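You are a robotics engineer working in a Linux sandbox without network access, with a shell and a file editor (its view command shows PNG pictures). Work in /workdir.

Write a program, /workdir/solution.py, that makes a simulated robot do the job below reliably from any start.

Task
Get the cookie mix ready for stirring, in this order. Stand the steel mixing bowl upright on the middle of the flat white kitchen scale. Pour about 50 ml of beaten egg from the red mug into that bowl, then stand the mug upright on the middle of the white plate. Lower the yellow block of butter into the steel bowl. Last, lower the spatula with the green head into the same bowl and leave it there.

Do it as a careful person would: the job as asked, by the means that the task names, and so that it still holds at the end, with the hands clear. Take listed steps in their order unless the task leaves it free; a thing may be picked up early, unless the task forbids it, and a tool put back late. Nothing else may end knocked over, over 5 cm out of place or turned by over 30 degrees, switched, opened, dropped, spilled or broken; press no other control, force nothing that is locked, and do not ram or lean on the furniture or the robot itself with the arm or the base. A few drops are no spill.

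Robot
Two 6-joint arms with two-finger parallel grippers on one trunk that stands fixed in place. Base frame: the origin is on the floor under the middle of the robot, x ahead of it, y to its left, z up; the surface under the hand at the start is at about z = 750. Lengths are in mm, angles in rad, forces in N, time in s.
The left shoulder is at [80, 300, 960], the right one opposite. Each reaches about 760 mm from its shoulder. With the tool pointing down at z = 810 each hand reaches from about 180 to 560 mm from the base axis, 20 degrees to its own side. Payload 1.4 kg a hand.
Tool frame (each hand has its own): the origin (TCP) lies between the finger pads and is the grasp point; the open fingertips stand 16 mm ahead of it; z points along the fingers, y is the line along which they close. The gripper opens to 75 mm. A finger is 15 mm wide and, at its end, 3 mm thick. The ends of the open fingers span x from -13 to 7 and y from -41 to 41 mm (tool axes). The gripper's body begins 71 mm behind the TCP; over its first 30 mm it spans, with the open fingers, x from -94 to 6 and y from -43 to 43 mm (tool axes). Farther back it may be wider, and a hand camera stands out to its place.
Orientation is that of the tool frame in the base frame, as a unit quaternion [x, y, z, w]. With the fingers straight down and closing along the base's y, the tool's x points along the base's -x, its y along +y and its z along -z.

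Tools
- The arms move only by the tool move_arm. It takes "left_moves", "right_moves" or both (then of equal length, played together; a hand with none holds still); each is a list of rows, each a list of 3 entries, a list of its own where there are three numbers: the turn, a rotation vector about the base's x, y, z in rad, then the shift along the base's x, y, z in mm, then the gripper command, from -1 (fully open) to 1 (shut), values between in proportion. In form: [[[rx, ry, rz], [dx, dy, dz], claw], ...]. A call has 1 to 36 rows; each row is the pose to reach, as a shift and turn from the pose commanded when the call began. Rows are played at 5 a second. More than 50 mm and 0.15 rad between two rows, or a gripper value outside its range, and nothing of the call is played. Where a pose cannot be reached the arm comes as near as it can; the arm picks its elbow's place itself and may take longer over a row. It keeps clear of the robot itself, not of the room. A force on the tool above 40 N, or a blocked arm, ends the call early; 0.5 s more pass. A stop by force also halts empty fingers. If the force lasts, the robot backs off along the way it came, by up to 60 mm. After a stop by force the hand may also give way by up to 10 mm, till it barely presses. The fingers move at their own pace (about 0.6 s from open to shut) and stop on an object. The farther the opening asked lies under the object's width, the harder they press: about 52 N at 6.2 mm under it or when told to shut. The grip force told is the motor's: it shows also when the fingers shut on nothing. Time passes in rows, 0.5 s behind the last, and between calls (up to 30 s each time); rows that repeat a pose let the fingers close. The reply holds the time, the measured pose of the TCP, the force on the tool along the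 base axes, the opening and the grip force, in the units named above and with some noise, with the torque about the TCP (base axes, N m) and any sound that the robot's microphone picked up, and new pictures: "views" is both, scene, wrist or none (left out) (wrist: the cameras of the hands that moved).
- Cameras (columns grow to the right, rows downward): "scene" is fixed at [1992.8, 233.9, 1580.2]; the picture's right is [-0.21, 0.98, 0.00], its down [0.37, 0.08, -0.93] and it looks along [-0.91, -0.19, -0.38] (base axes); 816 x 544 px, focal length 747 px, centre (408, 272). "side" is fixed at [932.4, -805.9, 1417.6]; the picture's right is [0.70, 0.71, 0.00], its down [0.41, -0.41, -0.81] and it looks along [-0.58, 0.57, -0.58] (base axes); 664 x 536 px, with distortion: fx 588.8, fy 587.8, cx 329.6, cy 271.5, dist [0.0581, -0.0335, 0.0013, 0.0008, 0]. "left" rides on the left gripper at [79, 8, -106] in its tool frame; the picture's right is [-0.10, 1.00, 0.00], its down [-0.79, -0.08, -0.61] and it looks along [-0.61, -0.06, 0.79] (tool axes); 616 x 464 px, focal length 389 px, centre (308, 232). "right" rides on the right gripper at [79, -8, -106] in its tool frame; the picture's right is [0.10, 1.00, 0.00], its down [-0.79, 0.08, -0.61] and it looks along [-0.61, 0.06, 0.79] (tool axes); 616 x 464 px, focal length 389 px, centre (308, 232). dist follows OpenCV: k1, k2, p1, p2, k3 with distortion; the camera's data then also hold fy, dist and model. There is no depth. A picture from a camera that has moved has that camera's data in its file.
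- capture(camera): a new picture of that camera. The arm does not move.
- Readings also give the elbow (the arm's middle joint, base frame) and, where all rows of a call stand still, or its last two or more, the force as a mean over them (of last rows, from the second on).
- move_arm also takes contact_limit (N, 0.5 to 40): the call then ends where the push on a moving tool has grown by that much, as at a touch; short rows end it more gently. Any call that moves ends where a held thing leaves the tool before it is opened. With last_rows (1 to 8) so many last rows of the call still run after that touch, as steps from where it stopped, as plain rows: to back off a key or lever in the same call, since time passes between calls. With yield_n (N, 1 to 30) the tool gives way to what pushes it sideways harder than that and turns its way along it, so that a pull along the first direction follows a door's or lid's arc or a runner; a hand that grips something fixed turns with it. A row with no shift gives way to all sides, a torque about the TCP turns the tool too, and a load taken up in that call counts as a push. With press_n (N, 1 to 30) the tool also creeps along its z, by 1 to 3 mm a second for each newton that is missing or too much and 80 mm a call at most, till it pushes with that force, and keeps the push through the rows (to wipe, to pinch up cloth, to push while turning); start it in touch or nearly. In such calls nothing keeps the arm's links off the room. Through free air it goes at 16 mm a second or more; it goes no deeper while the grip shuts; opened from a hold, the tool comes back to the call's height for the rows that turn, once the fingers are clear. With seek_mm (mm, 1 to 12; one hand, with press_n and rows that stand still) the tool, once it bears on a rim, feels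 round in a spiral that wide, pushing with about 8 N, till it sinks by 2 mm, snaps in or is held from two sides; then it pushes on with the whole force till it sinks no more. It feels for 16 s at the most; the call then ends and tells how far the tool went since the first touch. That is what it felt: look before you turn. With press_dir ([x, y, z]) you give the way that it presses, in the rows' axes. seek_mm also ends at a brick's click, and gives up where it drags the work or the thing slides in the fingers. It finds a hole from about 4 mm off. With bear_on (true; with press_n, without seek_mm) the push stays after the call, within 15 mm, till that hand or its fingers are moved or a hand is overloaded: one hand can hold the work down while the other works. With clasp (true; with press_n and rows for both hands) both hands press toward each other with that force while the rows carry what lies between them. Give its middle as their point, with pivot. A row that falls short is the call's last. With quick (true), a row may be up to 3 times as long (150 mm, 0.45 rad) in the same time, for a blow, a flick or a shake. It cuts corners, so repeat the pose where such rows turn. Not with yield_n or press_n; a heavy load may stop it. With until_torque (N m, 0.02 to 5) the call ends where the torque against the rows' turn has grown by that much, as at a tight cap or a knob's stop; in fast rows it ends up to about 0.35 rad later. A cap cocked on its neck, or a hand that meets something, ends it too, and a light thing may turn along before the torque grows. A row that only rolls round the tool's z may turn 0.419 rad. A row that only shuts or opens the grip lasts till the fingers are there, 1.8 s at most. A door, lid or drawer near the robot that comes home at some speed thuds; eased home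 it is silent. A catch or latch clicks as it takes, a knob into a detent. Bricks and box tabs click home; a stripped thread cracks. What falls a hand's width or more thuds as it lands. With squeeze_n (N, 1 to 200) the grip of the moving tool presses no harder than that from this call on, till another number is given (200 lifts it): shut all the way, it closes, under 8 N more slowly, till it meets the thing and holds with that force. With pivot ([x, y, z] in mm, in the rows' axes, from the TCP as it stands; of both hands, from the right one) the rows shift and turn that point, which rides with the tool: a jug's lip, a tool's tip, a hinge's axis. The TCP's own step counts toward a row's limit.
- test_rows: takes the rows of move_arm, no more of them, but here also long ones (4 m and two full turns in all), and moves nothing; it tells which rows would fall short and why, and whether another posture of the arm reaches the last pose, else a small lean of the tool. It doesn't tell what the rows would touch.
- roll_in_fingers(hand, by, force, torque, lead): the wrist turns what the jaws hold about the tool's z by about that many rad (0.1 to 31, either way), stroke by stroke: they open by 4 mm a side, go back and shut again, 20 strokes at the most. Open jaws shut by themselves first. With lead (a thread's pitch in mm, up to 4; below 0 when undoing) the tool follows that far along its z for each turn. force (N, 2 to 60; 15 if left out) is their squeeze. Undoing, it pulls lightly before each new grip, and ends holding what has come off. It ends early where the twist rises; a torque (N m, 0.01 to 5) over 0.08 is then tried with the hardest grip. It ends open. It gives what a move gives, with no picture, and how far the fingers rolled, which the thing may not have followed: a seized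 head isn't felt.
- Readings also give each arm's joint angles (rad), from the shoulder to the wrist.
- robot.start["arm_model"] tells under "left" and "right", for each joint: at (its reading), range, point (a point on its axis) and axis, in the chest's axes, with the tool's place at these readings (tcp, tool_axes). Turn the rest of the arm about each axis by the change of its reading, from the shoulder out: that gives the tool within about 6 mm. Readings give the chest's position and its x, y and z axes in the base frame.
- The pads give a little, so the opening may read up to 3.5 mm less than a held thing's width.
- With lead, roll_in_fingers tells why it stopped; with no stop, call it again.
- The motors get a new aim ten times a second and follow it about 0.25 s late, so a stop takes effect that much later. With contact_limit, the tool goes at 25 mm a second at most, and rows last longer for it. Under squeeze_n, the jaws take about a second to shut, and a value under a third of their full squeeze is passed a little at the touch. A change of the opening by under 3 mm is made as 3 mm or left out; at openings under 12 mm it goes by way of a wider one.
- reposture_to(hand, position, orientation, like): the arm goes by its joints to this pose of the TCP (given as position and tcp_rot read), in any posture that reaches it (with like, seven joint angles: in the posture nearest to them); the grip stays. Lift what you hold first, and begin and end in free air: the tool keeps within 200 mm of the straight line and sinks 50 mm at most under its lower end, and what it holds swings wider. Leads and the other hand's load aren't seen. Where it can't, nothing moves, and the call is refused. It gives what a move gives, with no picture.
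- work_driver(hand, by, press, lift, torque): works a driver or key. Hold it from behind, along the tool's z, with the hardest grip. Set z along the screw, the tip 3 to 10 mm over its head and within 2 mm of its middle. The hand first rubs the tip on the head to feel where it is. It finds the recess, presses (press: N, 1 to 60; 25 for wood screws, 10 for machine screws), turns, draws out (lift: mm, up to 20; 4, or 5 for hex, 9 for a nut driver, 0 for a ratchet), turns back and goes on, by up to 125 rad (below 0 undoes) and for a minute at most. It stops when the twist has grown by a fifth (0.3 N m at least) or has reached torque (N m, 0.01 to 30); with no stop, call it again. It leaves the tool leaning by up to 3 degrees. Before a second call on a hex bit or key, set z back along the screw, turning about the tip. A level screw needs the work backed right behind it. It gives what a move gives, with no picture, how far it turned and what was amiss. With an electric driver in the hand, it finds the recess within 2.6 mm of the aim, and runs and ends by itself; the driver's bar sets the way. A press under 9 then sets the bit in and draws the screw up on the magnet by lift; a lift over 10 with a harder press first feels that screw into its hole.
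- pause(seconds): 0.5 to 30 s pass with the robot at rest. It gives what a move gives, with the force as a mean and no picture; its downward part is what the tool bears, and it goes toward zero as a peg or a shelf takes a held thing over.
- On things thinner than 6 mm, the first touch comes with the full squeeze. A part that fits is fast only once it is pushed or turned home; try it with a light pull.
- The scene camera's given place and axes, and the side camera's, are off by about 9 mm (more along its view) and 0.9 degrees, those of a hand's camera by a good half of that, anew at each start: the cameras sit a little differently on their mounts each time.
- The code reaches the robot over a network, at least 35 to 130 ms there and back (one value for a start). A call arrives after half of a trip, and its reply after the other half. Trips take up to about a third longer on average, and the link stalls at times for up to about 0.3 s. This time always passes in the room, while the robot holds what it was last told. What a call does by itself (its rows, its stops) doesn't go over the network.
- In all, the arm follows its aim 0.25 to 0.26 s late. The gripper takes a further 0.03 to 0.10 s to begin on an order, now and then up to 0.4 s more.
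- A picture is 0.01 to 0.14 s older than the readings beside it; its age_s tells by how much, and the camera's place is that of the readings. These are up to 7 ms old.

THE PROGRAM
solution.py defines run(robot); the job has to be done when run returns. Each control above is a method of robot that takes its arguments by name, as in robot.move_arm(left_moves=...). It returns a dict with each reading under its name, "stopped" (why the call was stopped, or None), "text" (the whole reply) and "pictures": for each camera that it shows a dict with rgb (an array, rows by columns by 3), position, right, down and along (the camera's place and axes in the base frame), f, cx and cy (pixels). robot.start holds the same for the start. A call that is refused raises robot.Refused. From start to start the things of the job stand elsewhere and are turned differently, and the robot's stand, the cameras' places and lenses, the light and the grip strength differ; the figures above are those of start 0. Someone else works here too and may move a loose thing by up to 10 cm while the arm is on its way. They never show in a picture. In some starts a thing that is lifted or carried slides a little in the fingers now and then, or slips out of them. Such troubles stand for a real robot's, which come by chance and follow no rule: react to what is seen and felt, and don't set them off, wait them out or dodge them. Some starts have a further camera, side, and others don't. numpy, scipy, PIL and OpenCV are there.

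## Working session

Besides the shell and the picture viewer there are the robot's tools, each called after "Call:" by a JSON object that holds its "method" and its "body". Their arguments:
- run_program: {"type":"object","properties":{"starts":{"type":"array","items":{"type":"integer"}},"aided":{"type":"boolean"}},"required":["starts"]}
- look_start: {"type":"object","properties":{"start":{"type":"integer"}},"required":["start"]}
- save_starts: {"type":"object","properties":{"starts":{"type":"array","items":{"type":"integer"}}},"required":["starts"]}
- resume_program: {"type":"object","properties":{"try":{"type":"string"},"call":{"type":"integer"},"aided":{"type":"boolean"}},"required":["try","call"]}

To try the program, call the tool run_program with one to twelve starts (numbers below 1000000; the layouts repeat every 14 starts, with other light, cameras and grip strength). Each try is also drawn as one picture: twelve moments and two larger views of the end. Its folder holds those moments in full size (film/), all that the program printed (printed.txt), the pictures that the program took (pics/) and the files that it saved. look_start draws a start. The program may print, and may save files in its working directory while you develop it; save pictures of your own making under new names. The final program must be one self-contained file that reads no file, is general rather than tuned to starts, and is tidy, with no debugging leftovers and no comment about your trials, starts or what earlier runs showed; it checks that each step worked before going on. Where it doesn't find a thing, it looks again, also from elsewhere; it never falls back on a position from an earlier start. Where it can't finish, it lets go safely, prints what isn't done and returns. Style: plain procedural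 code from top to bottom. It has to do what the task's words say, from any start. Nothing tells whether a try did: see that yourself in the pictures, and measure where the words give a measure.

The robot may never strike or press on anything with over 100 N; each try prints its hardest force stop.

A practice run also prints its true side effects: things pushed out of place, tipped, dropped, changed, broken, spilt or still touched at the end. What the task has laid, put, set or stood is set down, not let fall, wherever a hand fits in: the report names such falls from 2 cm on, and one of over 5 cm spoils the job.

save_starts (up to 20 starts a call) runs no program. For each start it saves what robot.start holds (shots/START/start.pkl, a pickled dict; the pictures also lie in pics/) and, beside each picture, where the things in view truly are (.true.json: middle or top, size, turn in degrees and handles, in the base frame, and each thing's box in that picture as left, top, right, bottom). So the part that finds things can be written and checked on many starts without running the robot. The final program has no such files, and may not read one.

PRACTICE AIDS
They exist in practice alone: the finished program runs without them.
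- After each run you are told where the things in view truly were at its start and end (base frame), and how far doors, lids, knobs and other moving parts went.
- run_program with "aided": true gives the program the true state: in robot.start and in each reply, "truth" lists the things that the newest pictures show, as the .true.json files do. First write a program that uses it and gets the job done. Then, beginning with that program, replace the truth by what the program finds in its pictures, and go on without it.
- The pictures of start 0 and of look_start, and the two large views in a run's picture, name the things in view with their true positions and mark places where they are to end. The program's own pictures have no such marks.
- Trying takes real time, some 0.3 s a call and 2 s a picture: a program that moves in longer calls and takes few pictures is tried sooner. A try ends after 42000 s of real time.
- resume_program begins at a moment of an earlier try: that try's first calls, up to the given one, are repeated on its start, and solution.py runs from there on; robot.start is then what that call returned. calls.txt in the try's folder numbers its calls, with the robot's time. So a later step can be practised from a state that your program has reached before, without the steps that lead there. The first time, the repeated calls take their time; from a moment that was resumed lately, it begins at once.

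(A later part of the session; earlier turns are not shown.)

```bash
cd /workdir && cat > solution.py <<'E'
def run(robot):
    z=[0,0,0]; t=[robot.start['time_s']]
    def claw(w,sq,n=2):
        r=robot.move_arm(left_moves=[[z,z,1-2*w/75]]*n,squeeze_n=sq); dt=r['time_s']-t[0]; t[0]=r['time_s']
        return r['left_width'],r['left_grasp_force'],dt,r['stopped']
    for up,w,sq,osq,n in [(7,53.2,6,6,50),(7,52.6,6,6,30),(7,52.6,6,200,40)]:
        row=[]; lim=1.5+(up-7)/16
        for k in range(n):
            o=claw(w+up,osq); a,f,dt,st=claw(w,sq)
            row.append(f"{a:.1f}/{f:.0f}"+(f'({dt:.1f})' if dt>lim else '')+(f'[o{o[2]:.1f}]' if o[2]>1.35 else '')+('!' if st else '')+(f'<{o[0]}>' if abs(o[0]-w-up)>1.6 else ''))
            if a+f/2.5<53.2 or (f<0.7 and a<53.9): break
        print(up,w,sq,osq,*row)
        if a+f/2.5<53.2 or (f<0.7 and a<53.9): break
    claw(72,osq)
E
```

```text
(no output)
```

Call:
{"method": "resume_program", "body": {"try": "035_start31019", "call": 31}}

```text
start 31019: the program ran to its end; ended at 89 s after 31 calls; force stops 0; side effects: butter broken; picture: runs/045_start31019/film.png
truly, at the start (base frame, mm): steel mixing bowl middle [520.0, 200.0, 801.0], turned -90.0 degrees; kitchen scale pan top [348.0, 50.0, 768.0], turned -90.0 degrees; mug middle [299.0, -165.0, 797.0], turned -106.0 degrees; side plate middle [302.0, -405.0, 761.0], turned 118.0 degrees; butter middle [308.0, 226.0, 768.0], turned 13.0 degrees; silicone spatula middle [349.0, 452.0, 756.0], turned 52.0 degrees; lid middle [520.0, 420.0, 853.0], turned -80.0 degrees; choc spread jar middle [520.0, 420.0, 805.0], turned -80.0 degrees; kitchen scale middle [330.0, 50.0, 759.0], turned -90.0 degrees; checked tea towel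 middle [629.0, -157.0, 752.0], its own corners [[570.0, -345.0, 751.0], [569.0, -344.0, 753.0], [824.0, -185.0, 753.0], [825.0, -186.0, 751.0]], 51% lying open; wooden spoon middle [630.0, -425.0, 758.0], turned 2.0 degrees; kitchen scale tare button middle [244.0, -5.0, 769.0], slid to -0.0 (shut 0.0, open 2.0); salt drum lid middle [764.0, 305.0, 928.0], turned -65.0 degrees; salt drum middle [764.0, 305.0, 840.0], turned -65.0 degrees; teaspoon middle [300.0, 700.0, 757.0], turned -90.0 degrees; tablespoon middle [760.0, -356.0, 754.0], turned -174.0 degrees
truly, at the end (base frame, mm): steel mixing bowl middle [520.0, 200.0, 801.0], turned -90.0 degrees; kitchen scale pan top [348.0, 50.0, 768.0], turned -90.0 degrees; mug middle [299.0, -165.0, 797.0], turned -106.0 degrees; side plate middle [302.0, -405.0, 761.0], turned 118.0 degrees; butter middle [308.0, 228.0, 768.0], turned 13.0 degrees; silicone spatula middle [349.0, 452.0, 756.0], turned 52.0 degrees; kitchen scale middle [330.0, 50.0, 759.0], turned -90.0 degrees; kitchen scale tare button middle [244.0, -5.0, 769.0], slid to -0.0 (shut 0.0, open 2.0); choc spread jar middle [520.0, 420.0, 805.0], turned -80.0 degrees; lid middle [520.0, 420.0, 853.0], turned -80.0 degrees; wooden spoon middle [630.0, -425.0, 758.0], turned 2.0 degrees
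truly, parts that move: kitchen scale tare button slides from 0 (shut) to 2 (open) mm: -0 at the start, -0 to -0 on the way, -0 at the end
7 53.2 6 6 52.4/5 52.0/6 52.7/5 52.0/7 53.7/3 53.0/4 53.4/2 52.0/6 52.4/5 52.0/6 53.4/2 52.0/6 53.4/2 52.4/6 53.4/0(1.8)!
```

```bash
cd /workdir && cat > solution.py <<'E'
def run(robot):
    z=[0,0,0]; t=[robot.start['time_s']]
    def claw(w,sq,n=2):
        r=robot.move_arm(left_moves=[[z,z,1-2*w/75]]*n,squeeze_n=sq); dt=r['time_s']-t[0]; t[0]=r['time_s']
        return r['left_width'],r['left_grasp_force'],dt,r['stopped']
    for d,w,sq,n in [(3.1,54.5,4,3),(3.1,53.2,3,8),(3.1,52.4,3,10),(3.1,53.2,4.5,8),(3.1,52.4,4.5,14),(3.1,53.2,6,8),(3.1,52.4,6,30)]:
        row=[]
        for k in range(n):
            claw(w+2*d,200,1); o=claw(w+d,sq,1); a,f,dt,st=claw(w,sq)
            row.append(f"{o[0]:.1f}>{a:.1f}/{f:.1f}"+(f'({dt:.1f})' if dt>1.35 else '')+('!' if st else ''))
            if a+f/2.5<53.2 or (f<0.7 and a<53.9): break
        print(d,w,sq,*row)
        if a+f/2.5<53.2 or (f<0.7 and a<53.9): break
    claw(72,200)
E
```

```text
(no output)
```

Call:
{"method": "resume_program", "body": {"try": "035_start31019", "call": 31}}

```text
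start 31019: the program ran to its end; ended at 104 s after 49 calls; force stops 0; side effects: butter broken; picture: runs/046_start31019/film.png
truly, at the start (base frame, mm): steel mixing bowl middle [520.0, 200.0, 801.0], turned -90.0 degrees; kitchen scale pan top [348.0, 50.0, 768.0], turned -90.0 degrees; mug middle [299.0, -165.0, 797.0], turned -106.0 degrees; side plate middle [302.0, -405.0, 761.0], turned 118.0 degrees; butter middle [308.0, 226.0, 768.0], turned 13.0 degrees; silicone spatula middle [349.0, 452.0, 756.0], turned 52.0 degrees; lid middle [520.0, 420.0, 853.0], turned -80.0 degrees; choc spread jar middle [520.0, 420.0, 805.0], turned -80.0 degrees; kitchen scale middle [330.0, 50.0, 759.0], turned -90.0 degrees; checked tea towel middle [629.0, -157.0, 752.0], its own corners [[570.0, -345.0, 751.0], [569.0, -344.0, 753.0], [824.0, -185.0, 753.0], [825.0, -186.0, 751.0]], 51% lying open; wooden spoon middle [630.0, -425.0, 758.0], turned 2.0 degrees; kitchen scale tare button middle [244.0, -5.0, 769.0], slid to -0.0 (shut 0.0, open 2.0); salt drum lid middle [764.0, 305.0, 928.0], turned -65.0 degrees; salt drum middle [764.0, 305.0, 840.0], turned -65.0 degrees; teaspoon middle [300.0, 700.0, 757.0], turned -90.0 degrees; tablespoon middle [760.0, -356.0, 754.0], turned -174.0 degrees
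truly, at the end (base frame, mm): steel mixing bowl middle [520.0, 200.0, 801.0], turned -90.0 degrees; kitchen scale pan top [348.0, 50.0, 768.0], turned -90.0 degrees; mug middle [299.0, -165.0, 797.0], turned -106.0 degrees; side plate middle [302.0, -405.0, 761.0], turned 118.0 degrees; butter middle [308.0, 227.0, 768.0], turned 13.0 degrees; silicone spatula middle [349.0, 452.0, 756.0], turned 52.0 degrees; kitchen scale middle [330.0, 50.0, 759.0], turned -90.0 degrees; kitchen scale tare button middle [244.0, -5.0, 769.0], slid to -0.0 (shut 0.0, open 2.0); choc spread jar middle [520.0, 420.0, 805.0], turned -80.0 degrees; lid middle [520.0, 420.0, 853.0], turned -80.0 degrees; wooden spoon middle [630.0, -425.0, 758.0], turned 2.0 degrees
truly, parts that move: kitchen scale tare button slides from 0 (shut) to 2 (open) mm: -0 at the start, -0 to -0 on the way, -0 at the end
3.1 54.5 4 58.1>54.4/0.6 56.4>53.0/3.9 58.1>54.1/1.5
3.1 53.2 3 56.1>53.0/3.9 55.8>52.7/4.4 55.8>52.7/5.0 56.4>53.0/3.4 56.1>53.7/2.8 56.4>53.0/3.0 56.1>53.0/3.4 55.8>53.4/2.4
3.1 52.4 3 54.7>51.7/7.2! 54.7>52.0/5.9 56.1>53.4/2.3 54.7>53.4/3.1 54.7>52.7/0.1!
```

```bash
cd /workdir && cat > solution.py <<'E'
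def run(robot):
    z=[0,0,0]; t=[robot.start['time_s']]
    def claw(w,**k):
        r=robot.move_arm(left_moves=[[z,z,1-2*w/75]]*2,**k); dt=r['time_s']-t[0]; t[0]=r['time_s']
        return r['left_width'],r['left_grasp_force'],dt,r['stopped']
    robot.pause(seconds=0.73)
    out=[]
    for p in range(55):
        width=56 if p==0 else 54.3; row=[]
        for k in range(12):
            claw(width+7); a,f,dt,st=claw(width,squeeze_n=4)
            row.append(f"{f:.0f}"+('L' if dt>1.5 else '')+('!' if st else ''))
            if f>4.3: break
            width=min(width-0.1,a-(3.2-f)/2.7)
        out.append(','.join(row)+f'@{width:.1f}:{a}')
        if a<51: break
    print(*out)
    claw(72)
E
```

```text
(no output)
```

Call:
{"method": "resume_program", "body": {"try": "035_start31019", "call": 31}}

```text
start 31019: the program ran to its end; ended at 95 s after 36 calls; force stops 0; side effects: none; picture: runs/047_start31019/film.png
truly, at the start (base frame, mm): steel mixing bowl middle [520.0, 200.0, 801.0], turned -90.0 degrees; kitchen scale pan top [348.0, 50.0, 768.0], turned -90.0 degrees; mug middle [299.0, -165.0, 797.0], turned -106.0 degrees; side plate middle [302.0, -405.0, 761.0], turned 118.0 degrees; butter middle [308.0, 226.0, 768.0], turned 13.0 degrees; silicone spatula middle [349.0, 452.0, 756.0], turned 52.0 degrees; lid middle [520.0, 420.0, 853.0], turned -80.0 degrees; choc spread jar middle [520.0, 420.0, 805.0], turned -80.0 degrees; kitchen scale middle [330.0, 50.0, 759.0], turned -90.0 degrees; checked tea towel middle [629.0, -157.0, 752.0], its own corners [[570.0, -345.0, 751.0], [569.0, -344.0, 753.0], [824.0, -185.0, 753.0], [825.0, -186.0, 751.0]], 51% lying open; wooden spoon middle [630.0, -425.0, 758.0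], turned 2.0 degrees; kitchen scale tare button middle [244.0, -5.0, 769.0], slid to -0.0 (shut 0.0, open 2.0); salt drum lid middle [764.0, 305.0, 928.0], turned -65.0 degrees; salt drum middle [764.0, 305.0, 840.0], turned -65.0 degrees; teaspoon middle [300.0, 700.0, 757.0], turned -90.0 degrees; tablespoon middle [760.0, -356.0, 754.0], turned -174.0 degrees
truly, at the end (base frame, mm): steel mixing bowl middle [520.0, 200.0, 801.0], turned -90.0 degrees; kitchen scale pan top [348.0, 50.0, 768.0], turned -90.0 degrees; mug middle [299.0, -165.0, 797.0], turned -106.0 degrees; side plate middle [302.0, -405.0, 761.0], turned 118.0 degrees; butter middle [308.0, 227.0, 768.0], turned 13.0 degrees; silicone spatula middle [349.0, 452.0, 756.0], turned 52.0 degrees; kitchen scale middle [330.0, 50.0, 759.0], turned -90.0 degrees; kitchen scale tare button middle [244.0, -5.0, 769.0], slid to -0.0 (shut 0.0, open 2.0); choc spread jar middle [520.0, 420.0, 805.0], turned -80.0 degrees; lid middle [520.0, 420.0, 853.0], turned -80.0 degrees; wooden spoon middle [630.0, -425.0, 758.0], turned 2.0 degrees
truly, parts that move: kitchen scale tare button slides from 0 (shut) to 2 (open) mm: -0 at the start, -0 to -0 on the way, -0 at the end
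0,0,1,1,2!,6@53.3:52.4 1,2,6@53.3:52.4 0,0,0L,0,0,0,1,5@50.5:49.6
```

```bash
cd /workdir && cat > solution.py <<'E'
import random
def run(robot):
    z=[0,0,0]; t=[robot.start['time_s']]; random.seed(1)
    def claw(w,sq,n=2):
        r=robot.move_arm(left_moves=[[z,z,1-2*w/75]]*n,squeeze_n=sq); dt=r['time_s']-t[0]; t[0]=r['time_s']
        return r['left_width'],r['left_grasp_force'],dt,r['stopped']
    for up,w0,sq,osq,n in [(7,53.2,2,200,90),(7,53.2,1,200,30),(7,53.2,3,200,90)]:
        row=[]; bad=0
        for k in range(n):
            w=w0+random.uniform(-.4,.4); o=claw(w+up,osq); a,f,dt,st=claw(w,sq)
            row.append(f"{f:.0f}"+('L' if dt>1.5 else '')+('!' if st else ''))
            bad=a+f/2.5<53.0 or (f<0.7 and a<53.9)
            if bad: row.append(f'ask {w:.1f} at {a} {dt:.1f}'); break
        print(up,w0,sq,osq,len(row),*row)
        if bad: break
    claw(72,200)
E
```

```text
(no output)
```

Call:
{"method": "resume_program", "body": {"try": "035_start31019", "call": 31}}

```text
start 31019: the program ran to its end; ended at 571 s after 421 calls; force stops 0; side effects: none; picture: runs/048_start31019/film.png
truly, at the start (base frame, mm): steel mixing bowl middle [520.0, 200.0, 801.0], turned -90.0 degrees; kitchen scale pan top [348.0, 50.0, 768.0], turned -90.0 degrees; mug middle [299.0, -165.0, 797.0], turned -106.0 degrees; side plate middle [302.0, -405.0, 761.0], turned 118.0 degrees; butter middle [308.0, 226.0, 768.0], turned 13.0 degrees; silicone spatula middle [349.0, 452.0, 756.0], turned 52.0 degrees; lid middle [520.0, 420.0, 853.0], turned -80.0 degrees; choc spread jar middle [520.0, 420.0, 805.0], turned -80.0 degrees; kitchen scale middle [330.0, 50.0, 759.0], turned -90.0 degrees; checked tea towel middle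 [629.0, -157.0, 752.0], its own corners [[570.0, -345.0, 751.0], [569.0, -344.0, 753.0], [824.0, -185.0, 753.0], [825.0, -186.0, 751.0]], 51% lying open; wooden spoon middle [630.0, -425.0, 758.0], turned 2.0 degrees; kitchen scale tare button middle [244.0, -5.0, 769.0], slid to -0.0 (shut 0.0, open 2.0); salt drum lid middle [764.0, 305.0, 928.0], turned -65.0 degrees; salt drum middle [764.0, 305.0, 840.0], turned -65.0 degrees; teaspoon middle [300.0, 700.0, 757.0], turned -90.0 degrees; tablespoon middle [760.0, -356.0, 754.0], turned -174.0 degrees
truly, at the end (base frame, mm): steel mixing bowl middle [520.0, 200.0, 801.0], turned -90.0 degrees; kitchen scale pan top [348.0, 50.0, 768.0], turned -90.0 degrees; mug middle [299.0, -165.0, 797.0], turned -106.0 degrees; side plate middle [302.0, -405.0, 761.0], turned 118.0 degrees; butter middle [308.0, 228.0, 768.0], turned 13.0 degrees; silicone spatula middle [349.0, 452.0, 756.0], turned 52.0 degrees; kitchen scale middle [330.0, 50.0, 759.0], turned -90.0 degrees; kitchen scale tare button middle [244.0, -5.0, 769.0], slid to -0.0 (shut 0.0, open 2.0); choc spread jar middle [520.0, 420.0, 805.0], turned -80.0 degrees; lid middle [520.0, 420.0, 853.0], turned -80.0 degrees; wooden spoon middle [630.0, -425.0, 758.0], turned 2.0 degrees
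truly, parts that move: kitchen scale tare button slides from 0 (shut) to 2 (open) mm: -0 at the start, -0 to -0 on the way, -0 at the end
7 53.2 2 200 90 8L! 2 8! 3 2 3 2 1 8! 3 2! 5 2 3 2 4 4 2! 4 3 5 4 2 1 2 1 2 5! 4! 2 2 2 3 2 3 2 4! 2 2 3 2 2 2 2L 2 3 2 2 2 2 3 2 4 2 2 2 3 2 2 2 3 5! 5! 2 3 4 2 4 3 5! 2 3 1 4 4! 2 2 3! 1L 4! 2 1! 2 3 1 1 2 5 3 2
7 53.2 1 200 30 2 2 2 1 2 2 2 1 1 2 3 2 1 3 2 1 2 1 2 2 2 2 1 2 3 2 2 3 1 1
7 53.2 3 200 90 5 2 5L 2 3 2 4L 3 5 8! 4L 2 6 2 3 5L 4L 4 3 2 3 2 6! 2 8! 2 5 5L 5L 4 3 2 3 5 2 5! 2 8! 8! 2 4L 4L 3 5 2 8! 8! 8! 4 2 4 8! 5 2 2 2 5 2 3 2 8! 3 4 1 3! 2 4 4L 8! 11 0L! 2 5L 4 3! 2 8! 4 3 3 3 2 2 3 3! 5 1 6! 5 4
```

```bash
cd /workdir && cat > solution.py <<'E'
import random
def run(robot):
    z=[0,0,0]; t=[robot.start['time_s']]; random.seed(2)
    def claw(w,sq):
        r=robot.move_arm(left_moves=[[z,z,1-2*w/75]]*2,squeeze_n=sq); dt=r['time_s']-t[0]; t[0]=r['time_s']
        return r['left_width'],r['left_grasp_force'],dt,r['stopped']
    robot.pause(seconds=0.57)
    out=[]
    for p in range(60):
        width=55.2+random.uniform(-.5,.5); row=[]; det=[]
        for k in range(14):
            claw(width+7,200); a,f,dt,st=claw(width,4)
            row.append(f"{f:.0f}"+('L' if dt>1.5 else '')+('!' if st else '')); det.append(f'{width:.1f}:{a}/{f}')
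            if f>4.3: break
            width=min(width-0.05,a+f/2.7-1.2)
        out.append(''.join(row))
        if a<51 or f<4.3: out+=det; break
    print(len(out),*out)
    claw(72,200)
E
```

```text
(no output)
```

Call:
{"method": "resume_program", "body": {"try": "035_start31019", "call": 31}}

```text
start 31019: the program ran to its end; ended at 164 s after 92 calls; force stops 0; side effects: none; picture: runs/049_start31019/film.png
truly, at the start (base frame, mm): steel mixing bowl middle [520.0, 200.0, 801.0], turned -90.0 degrees; kitchen scale pan top [348.0, 50.0, 768.0], turned -90.0 degrees; mug middle [299.0, -165.0, 797.0], turned -106.0 degrees; side plate middle [302.0, -405.0, 761.0], turned 118.0 degrees; butter middle [308.0, 226.0, 768.0], turned 13.0 degrees; silicone spatula middle [349.0, 452.0, 756.0], turned 52.0 degrees; lid middle [520.0, 420.0, 853.0], turned -80.0 degrees; choc spread jar middle [520.0, 420.0, 805.0], turned -80.0 degrees; kitchen scale middle [330.0, 50.0, 759.0], turned -90.0 degrees; checked tea towel middle [629.0, -157.0, 752.0], its own corners [[570.0, -345.0, 751.0], [569.0, -344.0, 753.0], [824.0, -185.0, 753.0], [825.0, -186.0, 751.0]], 51% lying open; wooden spoon middle [630.0, -425.0, 758.0], turned 2.0 degrees; kitchen scale tare button middle [244.0, -5.0, 769.0], slid to -0.0 (shut 0.0, open 2.0); salt drum lid middle [764.0, 305.0, 928.0], turned -65.0 degrees; salt drum middle [764.0, 305.0, 840.0], turned -65.0 degrees; teaspoon middle [300.0, 700.0, 757.0], turned -90.0 degrees; tablespoon middle [760.0, -356.0, 754.0], turned -174.0 degrees
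truly, at the end (base frame, mm): steel mixing bowl middle [520.0, 200.0, 801.0], turned -90.0 degrees; kitchen scale pan top [348.0, 50.0, 768.0], turned -90.0 degrees; mug middle [299.0, -165.0, 797.0], turned -106.0 degrees; side plate middle [302.0, -405.0, 761.0], turned 118.0 degrees; butter middle [308.0, 228.0, 768.0], turned 13.0 degrees; silicone spatula middle [349.0, 452.0, 756.0], turned 52.0 degrees; kitchen scale middle [330.0, 50.0, 759.0], turned -90.0 degrees; kitchen scale tare button middle [244.0, -5.0, 769.0], slid to -0.0 (shut 0.0, open 2.0); choc spread jar middle [520.0, 420.0, 805.0], turned -80.0 degrees; lid middle [520.0, 420.0, 853.0], turned -80.0 degrees; wooden spoon middle [630.0, -425.0, 758.0], turned 2.0 degrees
truly, parts that move: kitchen scale tare button slides from 0 (shut) to 2 (open) mm: -0 at the start, -0 to -0 on the way, -0 at the end
19 02437 00046 004 04L2433!7 00L5 0435! 0233410! 26 000L000222!6 55.3:55.1/0.2 54.0:55.1/0.0 53.9:54.4/0.0 53.2:54.4/0.1 53.1:53.4/0.0 52.2:52.4/0.0 51.2:51.7/1.6 51.1:51.0/1.5 50.4:50.7/1.9 50.2:49.0/6.1
```

```bash
cd /workdir && sed -i 's/claw(width,4)/claw(width,3)/; s/seconds=0.57/seconds=0.91/; s/range(14)/range(18)/' solution.py
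```

```text
(no output)
```

Call:
{"method": "resume_program", "body": {"try": "035_start31019", "call": 31}}

```text
start 31019: the program ran to its end; ended at 142 s after 74 calls; force stops 0; side effects: none; picture: runs/050_start31019/film.png
truly, at the start (base frame, mm): steel mixing bowl middle [520.0, 200.0, 801.0], turned -90.0 degrees; kitchen scale pan top [348.0, 50.0, 768.0], turned -90.0 degrees; mug middle [299.0, -165.0, 797.0], turned -106.0 degrees; side plate middle [302.0, -405.0, 761.0], turned 118.0 degrees; butter middle [308.0, 226.0, 768.0], turned 13.0 degrees; silicone spatula middle [349.0, 452.0, 756.0], turned 52.0 degrees; lid middle [520.0, 420.0, 853.0], turned -80.0 degrees; choc spread jar middle [520.0, 420.0, 805.0], turned -80.0 degrees; kitchen scale middle [330.0, 50.0, 759.0], turned -90.0 degrees; checked tea towel middle [629.0, -157.0, 752.0], its own corners [[570.0, -345.0, 751.0], [569.0, -344.0, 753.0], [824.0, -185.0, 753.0], [825.0, -186.0, 751.0]], 51% lying open; wooden spoon middle [630.0, -425.0, 758.0], turned 2.0 degrees; kitchen scale tare button middle [244.0, -5.0, 769.0], slid to -0.0 (shut 0.0, open 2.0); salt drum lid middle [764.0, 305.0, 928.0], turned -65.0 degrees; salt drum middle [764.0, 305.0, 840.0], turned -65.0 degrees; teaspoon middle [300.0, 700.0, 757.0], turned -90.0 degrees; tablespoon middle [760.0, -356.0, 754.0], turned -174.0 degrees
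truly, at the end (base frame, mm): steel mixing bowl middle [520.0, 200.0, 801.0], turned -90.0 degrees; kitchen scale pan top [348.0, 50.0, 768.0], turned -90.0 degrees; mug middle [299.0, -165.0, 797.0], turned -106.0 degrees; side plate middle [302.0, -405.0, 761.0], turned 118.0 degrees; butter middle [308.0, 227.0, 768.0], turned 13.0 degrees; silicone spatula middle [349.0, 452.0, 756.0], turned 52.0 degrees; kitchen scale middle [330.0, 50.0, 759.0], turned -90.0 degrees; kitchen scale tare button middle [244.0, -5.0, 769.0], slid to -0.0 (shut 0.0, open 2.0); choc spread jar middle [520.0, 420.0, 805.0], turned -80.0 degrees; lid middle [520.0, 420.0, 853.0], turned -80.0 degrees; wooden spoon middle [630.0, -425.0, 758.0], turned 2.0 degrees
truly, parts that move: kitchen scale tare button slides from 0 (shut) to 2 (open) mm: -0 at the start, -0 to -0 on the way, -0 at the end
22 0243235 0148! 12!23235 024323232232323432 54.8:55.4/0.1 54.2:54.7/2.3 54.2:52.7/4.0 53.0:53.4/3.0 52.9:53.7/2.4 52.9:53.0/3.2 52.8:53.7/2.4 52.8:53.0/3.3 52.7:53.7/2.3 52.7:54.1/2.0 52.6:53.0/3.1 52.6:53.4/2.1 52.5:53.0/3.3 52.5:53.4/2.5 52.4:53.0/3.3 52.4:52.7/4.2 52.3:53.4/2.6 52.3:53.7/1.6
```

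```bash
cd /workdir && sed -i 's/seconds=0.91/seconds=1.13/; s/range(18)/range(24)/; s/width-0.05,/width,/; s/if f>4.3: break/if f>4.2: break/; s/if a<51 or f<4.3:/if a<51:/; s/-1.2)/-1.3)/' solution.py && cat solution.py | tail -12
```

```text
    out=[]
    for p in range(60):
        width=55.2+random.uniform(-.5,.5); row=[]; det=[]
        for k in range(24):
            claw(width+7,200); a,f,dt,st=claw(width,3)
            row.append(f"{f:.0f}"+('L' if dt>1.5 else '')+('!' if st else '')); det.append(f'{width:.1f}:{a}/{f}')
            if f>4.2: break
            width=min(width,a+f/2.7-1.3)
        out.append(''.join(row))
        if a<51: out+=det; break
    print(len(out),*out)
    claw(72,200)
```

Call:
{"method": "resume_program", "body": {"try": "035_start31019", "call": 31}}

```text
start 31019: the program ran to its end; ended at 176 s after 102 calls; force stops 0; side effects: none; picture: runs/051_start31019/film.png
truly, at the start (base frame, mm): steel mixing bowl middle [520.0, 200.0, 801.0], turned -90.0 degrees; kitchen scale pan top [348.0, 50.0, 768.0], turned -90.0 degrees; mug middle [299.0, -165.0, 797.0], turned -106.0 degrees; side plate middle [302.0, -405.0, 761.0], turned 118.0 degrees; butter middle [308.0, 226.0, 768.0], turned 13.0 degrees; silicone spatula middle [349.0, 452.0, 756.0], turned 52.0 degrees; lid middle [520.0, 420.0, 853.0], turned -80.0 degrees; choc spread jar middle [520.0, 420.0, 805.0], turned -80.0 degrees; kitchen scale middle [330.0, 50.0, 759.0], turned -90.0 degrees; checked tea towel middle [629.0, -157.0, 752.0], its own corners [[570.0, -345.0, 751.0], [569.0, -344.0, 753.0], [824.0, -185.0, 753.0], [825.0, -186.0, 751.0]], 51% lying open; wooden spoon middle [630.0, -425.0, 758.0], turned 2.0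 degrees; kitchen scale tare button middle [244.0, -5.0, 769.0], slid to -0.0 (shut 0.0, open 2.0); salt drum lid middle [764.0, 305.0, 928.0], turned -65.0 degrees; salt drum middle [764.0, 305.0, 840.0], turned -65.0 degrees; teaspoon middle [300.0, 700.0, 757.0], turned -90.0 degrees; tablespoon middle [760.0, -356.0, 754.0], turned -174.0 degrees
truly, at the end (base frame, mm): steel mixing bowl middle [520.0, 200.0, 801.0], turned -90.0 degrees; kitchen scale pan top [348.0, 50.0, 768.0], turned -90.0 degrees; mug middle [299.0, -165.0, 797.0], turned -106.0 degrees; side plate middle [302.0, -405.0, 761.0], turned 118.0 degrees; butter middle [308.0, 227.0, 768.0], turned 13.0 degrees; silicone spatula middle [349.0, 452.0, 756.0], turned 52.0 degrees; kitchen scale middle [330.0, 50.0, 759.0], turned -90.0 degrees; kitchen scale tare button middle [244.0, -5.0, 769.0], slid to -0.0 (shut 0.0, open 2.0); choc spread jar middle [520.0, 420.0, 805.0], turned -80.0 degrees; lid middle [520.0, 420.0, 853.0], turned -80.0 degrees; wooden spoon middle [630.0, -425.0, 758.0], turned 2.0 degrees
truly, parts that move: kitchen scale tare button slides from 0 (shut) to 2 (open) mm: -0 at the start, -0 to -0 on the way, -0 at the end
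22 028! 0318! 14226 05 004 25 0438! 05 012235 0126 05 116 05 00L0124!28! 55.1:55.4/0.1 54.1:54.1/0.0 52.8:51.7/0.5 50.6:51.0/1.3 50.2:50.3/2.5 49.9:50.0/4.2 49.9:50.7/2.5 49.9:48.6/8.4
```

```bash
cd /workdir && cat > solution.py <<'E'
import random
def run(robot):
    z=[0,0,0]; t=[robot.start['time_s']]; random.seed(3)
    def claw(w,sq):
        r=robot.move_arm(left_moves=[[z,z,1-2*w/75]]*2,squeeze_n=sq); dt=r['time_s']-t[0]; t[0]=r['time_s']
        return r['left_width'],r['left_grasp_force'],dt,r['stopped']
    robot.pause(seconds=1.31)
    out=[]; n=0
    while n<300:
        width=53+random.uniform(-.2,.2); row=[]; det=[]
        for k in range(24):
            claw(width+7,200); a,f,dt,st=claw(width,3); n+=1
            row.append(f"{min(f,9):.0f}"+('L' if dt>1.5 else '')); det.append(f'{width:.1f}:{a}/{f}')
            if f>4.2: break
            width=min(width,a+f/2.7-1.0)
        out.append(''.join(row))
        if a+f/2.7<53: out+=det; break
    print(n,len(out),*out)
    claw(72,200)
E
```

```text
(no output)
```

Call:
{"method": "resume_program", "body": {"try": "035_start31019", "call": 31}}

```text
start 31019: the program ran to its end; ended at 484 s after 350 calls; force stops 0; side effects: butter broken; picture: runs/052_start31019/film.png
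truly, at the start (base frame, mm): steel mixing bowl middle [520.0, 200.0, 801.0], turned -90.0 degrees; kitchen scale pan top [348.0, 50.0, 768.0], turned -90.0 degrees; mug middle [299.0, -165.0, 797.0], turned -106.0 degrees; side plate middle [302.0, -405.0, 761.0], turned 118.0 degrees; butter middle [308.0, 226.0, 768.0], turned 13.0 degrees; silicone spatula middle [349.0, 452.0, 756.0], turned 52.0 degrees; lid middle [520.0, 420.0, 853.0], turned -80.0 degrees; choc spread jar middle [520.0, 420.0, 805.0], turned -80.0 degrees; kitchen scale middle [330.0, 50.0, 759.0], turned -90.0 degrees; checked tea towel middle [629.0, -157.0, 752.0], its own corners [[570.0, -345.0, 751.0], [569.0, -344.0, 753.0], [824.0, -185.0, 753.0], [825.0, -186.0, 751.0]], 51% lying open; wooden spoon middle [630.0, -425.0, 758.0], turned 2.0 degrees; kitchen scale tare button middle [244.0, -5.0, 769.0], slid to -0.0 (shut 0.0, open 2.0); salt drum lid middle [764.0, 305.0, 928.0], turned -65.0 degrees; salt drum middle [764.0, 305.0, 840.0], turned -65.0 degrees; teaspoon middle [300.0, 700.0, 757.0], turned -90.0 degrees; tablespoon middle [760.0, -356.0, 754.0], turned -174.0 degrees
truly, at the end (base frame, mm): steel mixing bowl middle [520.0, 200.0, 801.0], turned -90.0 degrees; kitchen scale pan top [348.0, 50.0, 768.0], turned -90.0 degrees; mug middle [299.0, -165.0, 797.0], turned -106.0 degrees; side plate middle [302.0, -405.0, 761.0], turned 118.0 degrees; butter middle [307.0, 228.0, 768.0], turned 13.0 degrees; silicone spatula middle [349.0, 452.0, 756.0], turned 52.0 degrees; kitchen scale middle [330.0, 50.0, 759.0], turned -90.0 degrees; kitchen scale tare button middle [244.0, -5.0, 769.0], slid to -0.0 (shut 0.0, open 2.0); choc spread jar middle [520.0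, 420.0, 805.0], turned -80.0 degrees; lid middle [520.0, 420.0, 853.0], turned -80.0 degrees; wooden spoon middle [630.0, -425.0, 758.0], turned 2.0 degrees
truly, parts that move: kitchen scale tare button slides from 0 (shut) to 2 (open) mm: -0 at the start, -0 to -0 on the way, -0 at the end
174 58 28 9 46 22245L 5 35 32323245 8 43323232328 45L 22323233326 235 25 3L2223434 22222323333327 2326 5L 5L 9 8 8 8 4L323235 5L 8 36 222425 328 9 8 432333238L 9 35 8 235 23232328 433323232324236 45 45 2228 9 429 9 35 235L 1L443321L00126 53.0:53.0/1.2 52.4:53.0/3.6 52.4:52.7/4.1 52.4:53.4/3.4 52.4:53.0/3.1 52.4:53.7/2.0 52.4:52.7/1.1 52.1:52.0/0.0 51.0:51.0/0.0 50.0:50.0/0.8 49.3:49.3/1.7 48.9:47.9/5.6
```

```bash
cd /workdir && cat > solution.py <<'E'
def run(robot):
    z=[0,0,0]; t=[robot.start['time_s']]
    robot.move_arm(left_moves=[[z,[0,0,20*i],1-2*72/75] for i in range(1,6)])
    def claw(w,sq,n=2):
        r=robot.move_arm(left_moves=[[z,z,1-2*w/75]]*n,squeeze_n=sq); dt=r['time_s']-t[0]; t[0]=r['time_s']
        return r['left_width'],dt
    for up in (3.1,3.6,4.2,4.8,5.4,6.0,6.5,7,7.6,8.2,9.2):
        row=[]
        for k in range(16):
            o,do=claw(53+up,200); a,dt=claw(53,3)
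            row.append(f"{(a-53)*3:+.0f}"+(f'({dt:.1f})' if dt>1.4 else '')+(f'[{do:.1f}]' if do>1.35 else ''))
        print(up,*row)
E
```

```text
(no output)
```

Call:
{"method": "resume_program", "body": {"try": "035_start31019", "call": 31}}

```text
start 31019: the program ran to its end; ended at 472 s after 353 calls; force stops 0; side effects: none; picture: runs/053_start31019/film.png
truly, at the start (base frame, mm): steel mixing bowl middle [520.0, 200.0, 801.0], turned -90.0 degrees; kitchen scale pan top [348.0, 50.0, 768.0], turned -90.0 degrees; mug middle [299.0, -165.0, 797.0], turned -106.0 degrees; side plate middle [302.0, -405.0, 761.0], turned 118.0 degrees; butter middle [308.0, 226.0, 768.0], turned 13.0 degrees; silicone spatula middle [349.0, 452.0, 756.0], turned 52.0 degrees; lid middle [520.0, 420.0, 853.0], turned -80.0 degrees; choc spread jar middle [520.0, 420.0, 805.0], turned -80.0 degrees; kitchen scale middle [330.0, 50.0, 759.0], turned -90.0 degrees; checked tea towel middle [629.0, -157.0, 752.0], its own corners [[570.0, -345.0, 751.0], [569.0, -344.0, 753.0], [824.0, -185.0, 753.0], [825.0, -186.0, 751.0]], 51% lying open; wooden spoon middle [630.0, -425.0, 758.0], turned 2.0 degrees; kitchen scale tare button middle [244.0, -5.0, 769.0], slid to -0.0 (shut 0.0, open 2.0); salt drum lid middle [764.0, 305.0, 928.0], turned -65.0 degrees; salt drum middle [764.0, 305.0, 840.0], turned -65.0 degrees; teaspoon middle [300.0, 700.0, 757.0], turned -90.0 degrees; tablespoon middle [760.0, -356.0, 754.0], turned -174.0 degrees
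truly, at the end (base frame, mm): steel mixing bowl middle [520.0, 200.0, 801.0], turned -90.0 degrees; kitchen scale pan top [348.0, 50.0, 768.0], turned -90.0 degrees; mug middle [299.0, -165.0, 797.0], turned -106.0 degrees; side plate middle [302.0, -405.0, 761.0], turned 118.0 degrees; butter middle [308.0, 226.0, 768.0], turned 13.0 degrees; silicone spatula middle [349.0, 452.0, 756.0], turned 52.0 degrees; kitchen scale middle [330.0, 50.0, 759.0], turned -90.0 degrees; kitchen scale tare button middle [244.0, -5.0, 769.0], slid to -0.0 (shut 0.0, open 2.0); lid middle [520.0, 420.0, 853.0], turned -80.0 degrees; choc spread jar middle [520.0, 420.0, 805.0], turned -80.0 degrees; wooden spoon middle [630.0, -425.0, 758.0], turned 2.0 degrees
truly, parts that move: kitchen scale tare button slides from 0 (shut) to 2 (open) mm: -0 at the start, -0 to -0 on the way, -0 at the end
3.1 -3[2.9] -3 -3 -3 -3 -3 -3 -3 -3 -3 -3 -3 -3 -3 -3 -3
3.6 +0 +0 +0 +0 +0 +0 +0 +0 +0 +0 -5 -2 +1 +1[1.6] -2 -2
4.2 -5 +1 +1(1.4) +1 +1 +1 +1 +1 -5 -5 +1 +1 +1 +1 -5[1.5] -5
4.8 -4 +2 +2 +2 +2[1.8] +2 +2 +2 +2 -4 -4[1.4] +2 +2 -4 +2[1.4] -4
5.4 -4 -1 -1 -4 -4 +0 -3 +3 -2 -5 -5 -2 -5 -5 -5 -5
6.0 -2 +1 -2 +1 +1 +2 -4 -4 -1 -4 -1 -4 -1 -1 -1 -1
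6.5 -1[1.4] +2 -1 -1 +2 +2 +2 -1 -1 -1 +3 +0 -3 +0 -3 -3
7 -6 +2 -1 -1 +2 -1 +2 +2 -1 +2 +2 +2 -1 -1 +2 +2[1.4]
7.6 -4 +2 -3 +3(1.5) -3 +0 -5 +1 -5(1.4) +1 -5 +1 +1 -5 +1(1.5) -5
8.2 -2 -5(1.4) -5(1.4) -5 -1 +2 -4 +2 +2 -4 -4[1.5] -4 +2 +2 +2 +2
9.2 -4(1.5) +0 -3(1.4) -3(1.4) -3(1.5) +0(1.4) +0(1.4) +0(1.4) -3 -3(1.4) -3(1.5) -3 -3(1.5) -3 +0(1.5) +0
```

```bash
cd /workdir && ls && wc -l src/* && grep -n "pinch_softly" -r src && sed -n '/^def pinch_softly/,/^def [a-z_]*(/p' src/p4_handling*
```

```text
dev
out.txt
pics
runs
shots
show_truth.py
solution.py
src
start0
tmp
  297 src/p1_geometry.py
  340 src/p2_vision.py
  272 src/p3_motion.py
  200 src/p4_handling.py
  415 src/p5_task.py
   81 src/p6_run.py
 1605 total
src/p4_handling.py:78:def pinch_softly(S, hand, width):
src/p4_handling.py:103:            width = pinch_softly(S, hand, BUTTER[1] + 1) if name == "butter" else set_claw(S, hand, SHUT)
def pinch_softly(S, hand, width):
    """Closes slowly, a little farther each time, till the pads press enough to lift a soft thing but not to dent it."""
    for _ in range(8):
        set_claw(S, hand, claw_for(width + 7))
        opening = set_claw(S, hand, claw_for(width), SOFT_SQUEEZE)
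        lacking = SOFT_SQUEEZE - S.reply[hand + "_grasp_force"]
        if lacking < 1.5:
            return opening
        width = min(width, opening - lacking / PAD_STIFFNESS)
    return 0.0


def take(S, name, grips):
```

```bash
cd /workdir && cat solution.py; cat dev/ed.py; cat dev/final.py
```

```text
def run(robot):
    z=[0,0,0]; t=[robot.start['time_s']]
    robot.move_arm(left_moves=[[z,[0,0,20*i],1-2*72/75] for i in range(1,6)])
    def claw(w,sq,n=2):
        r=robot.move_arm(left_moves=[[z,z,1-2*w/75]]*n,squeeze_n=sq); dt=r['time_s']-t[0]; t[0]=r['time_s']
        return r['left_width'],dt
    for up in (3.1,3.6,4.2,4.8,5.4,6.0,6.5,7,7.6,8.2,9.2):
        row=[]
        for k in range(16):
            o,do=claw(53+up,200); a,dt=claw(53,3)
            row.append(f"{(a-53)*3:+.0f}"+(f'({dt:.1f})' if dt>1.4 else '')+(f'[{do:.1f}]' if do>1.35 else ''))
        print(up,*row)
P={i:f'/workdir/src/{n}.py' for i,n in enumerate(('p1_geometry','p2_vision','p3_motion','p4_handling','p5_task','p6_run'),1)}
def sub(i, old, new):
    s = open(P[i]).read(); assert s.count(old) == 1, (i, old, s.count(old)); open(P[i], 'w').write(s.replace(old, new))
def func(i, name, new):
    """replace a top-level function"""
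    import re
    s = open(P[i]).read(); m = re.search(r'^def %s\(.*?(?=^\S|\Z)' % name, s, re.S | re.M); 
    a = m.start(); rest = re.search(r'\n\n\n(?=\S)|\n*\Z', s[a:]); b = a + rest.start()
    open(P[i], 'w').write(s[:a] + new.strip('\n') + s[b:] if new.strip() else s[:a] + s[a + rest.end():])
import glob,re,ast,collections,builtins
text=''.join(open(f).read().rstrip('\n')+'\n\n\n' for f in sorted(glob.glob('/workdir/src/p*.py')))
lines=[l for l in text.split('\n') if not re.match(r"\s*(say\(|truth\(|checkpoint\(|print\('SLIPPED')",l)]
text=re.sub(r'\n{4,}','\n\n\n','\n'.join(lines)).rstrip('\n')+'\n'
open('/workdir/solution.py','w').write(text)
tree=ast.parse(text)
loads=collections.Counter(n.id for n in ast.walk(tree) if isinstance(n,ast.Name) and isinstance(n.ctx,ast.Load))
top=set()
for n in tree.body:
    if isinstance(n,(ast.FunctionDef,ast.ClassDef)): top.add(n.name)
    elif isinstance(n,ast.Assign): top|={x.id for t in n.targets for x in ast.walk(t) if isinstance(x,ast.Name)}
    elif isinstance(n,(ast.Import,ast.ImportFrom)): top|={(a.asname or a.name) for a in n.names}
print('unused top:',[t for t in top if not loads[t]])
for f in ast.walk(tree):
    if isinstance(f,ast.FunctionDef) and f in tree.body:
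        st={n.id for n in ast.walk(f) if isinstance(n,ast.Name) and isinstance(n.ctx,ast.Store)}|{a.arg for n in ast.walk(f) if isinstance(n,ast.arguments) for a in n.args+[x for x in (n.vararg,n.kwarg) if x]}|{n.name for n in ast.walk(f) if isinstance(n,(ast.FunctionDef,ast.ExceptHandler)) and n is not f and n.name}
        ld={n.id for n in ast.walk(f) if isinstance(n,ast.Name) and isinstance(n.ctx,ast.Load)}
        if st-ld-{'_'}: print('unused in',f.name,st-ld-{'_'})
        if ld-st-top-set(dir(builtins)): print('UNDEFINED in',f.name,ld-st-top-set(dir(builtins)))
attrs=collections.Counter(n.attr for n in ast.walk(tree) if isinstance(n,ast.Attribute) and isinstance(n.ctx,ast.Load))
kws={k.arg for n in ast.walk(tree) if isinstance(n,ast.Call) and getattr(n.func,'id','')=='SimpleNamespace' for k in n.keywords if k.arg}
print('unused fields:',[k for k in kws if not attrs[k]])
print(len(text.split('\n')),'lines; longest',max(map(len,text.split('\n'))),'; >130:',sum(len(l)>130 for l in text.split('\n')))
```

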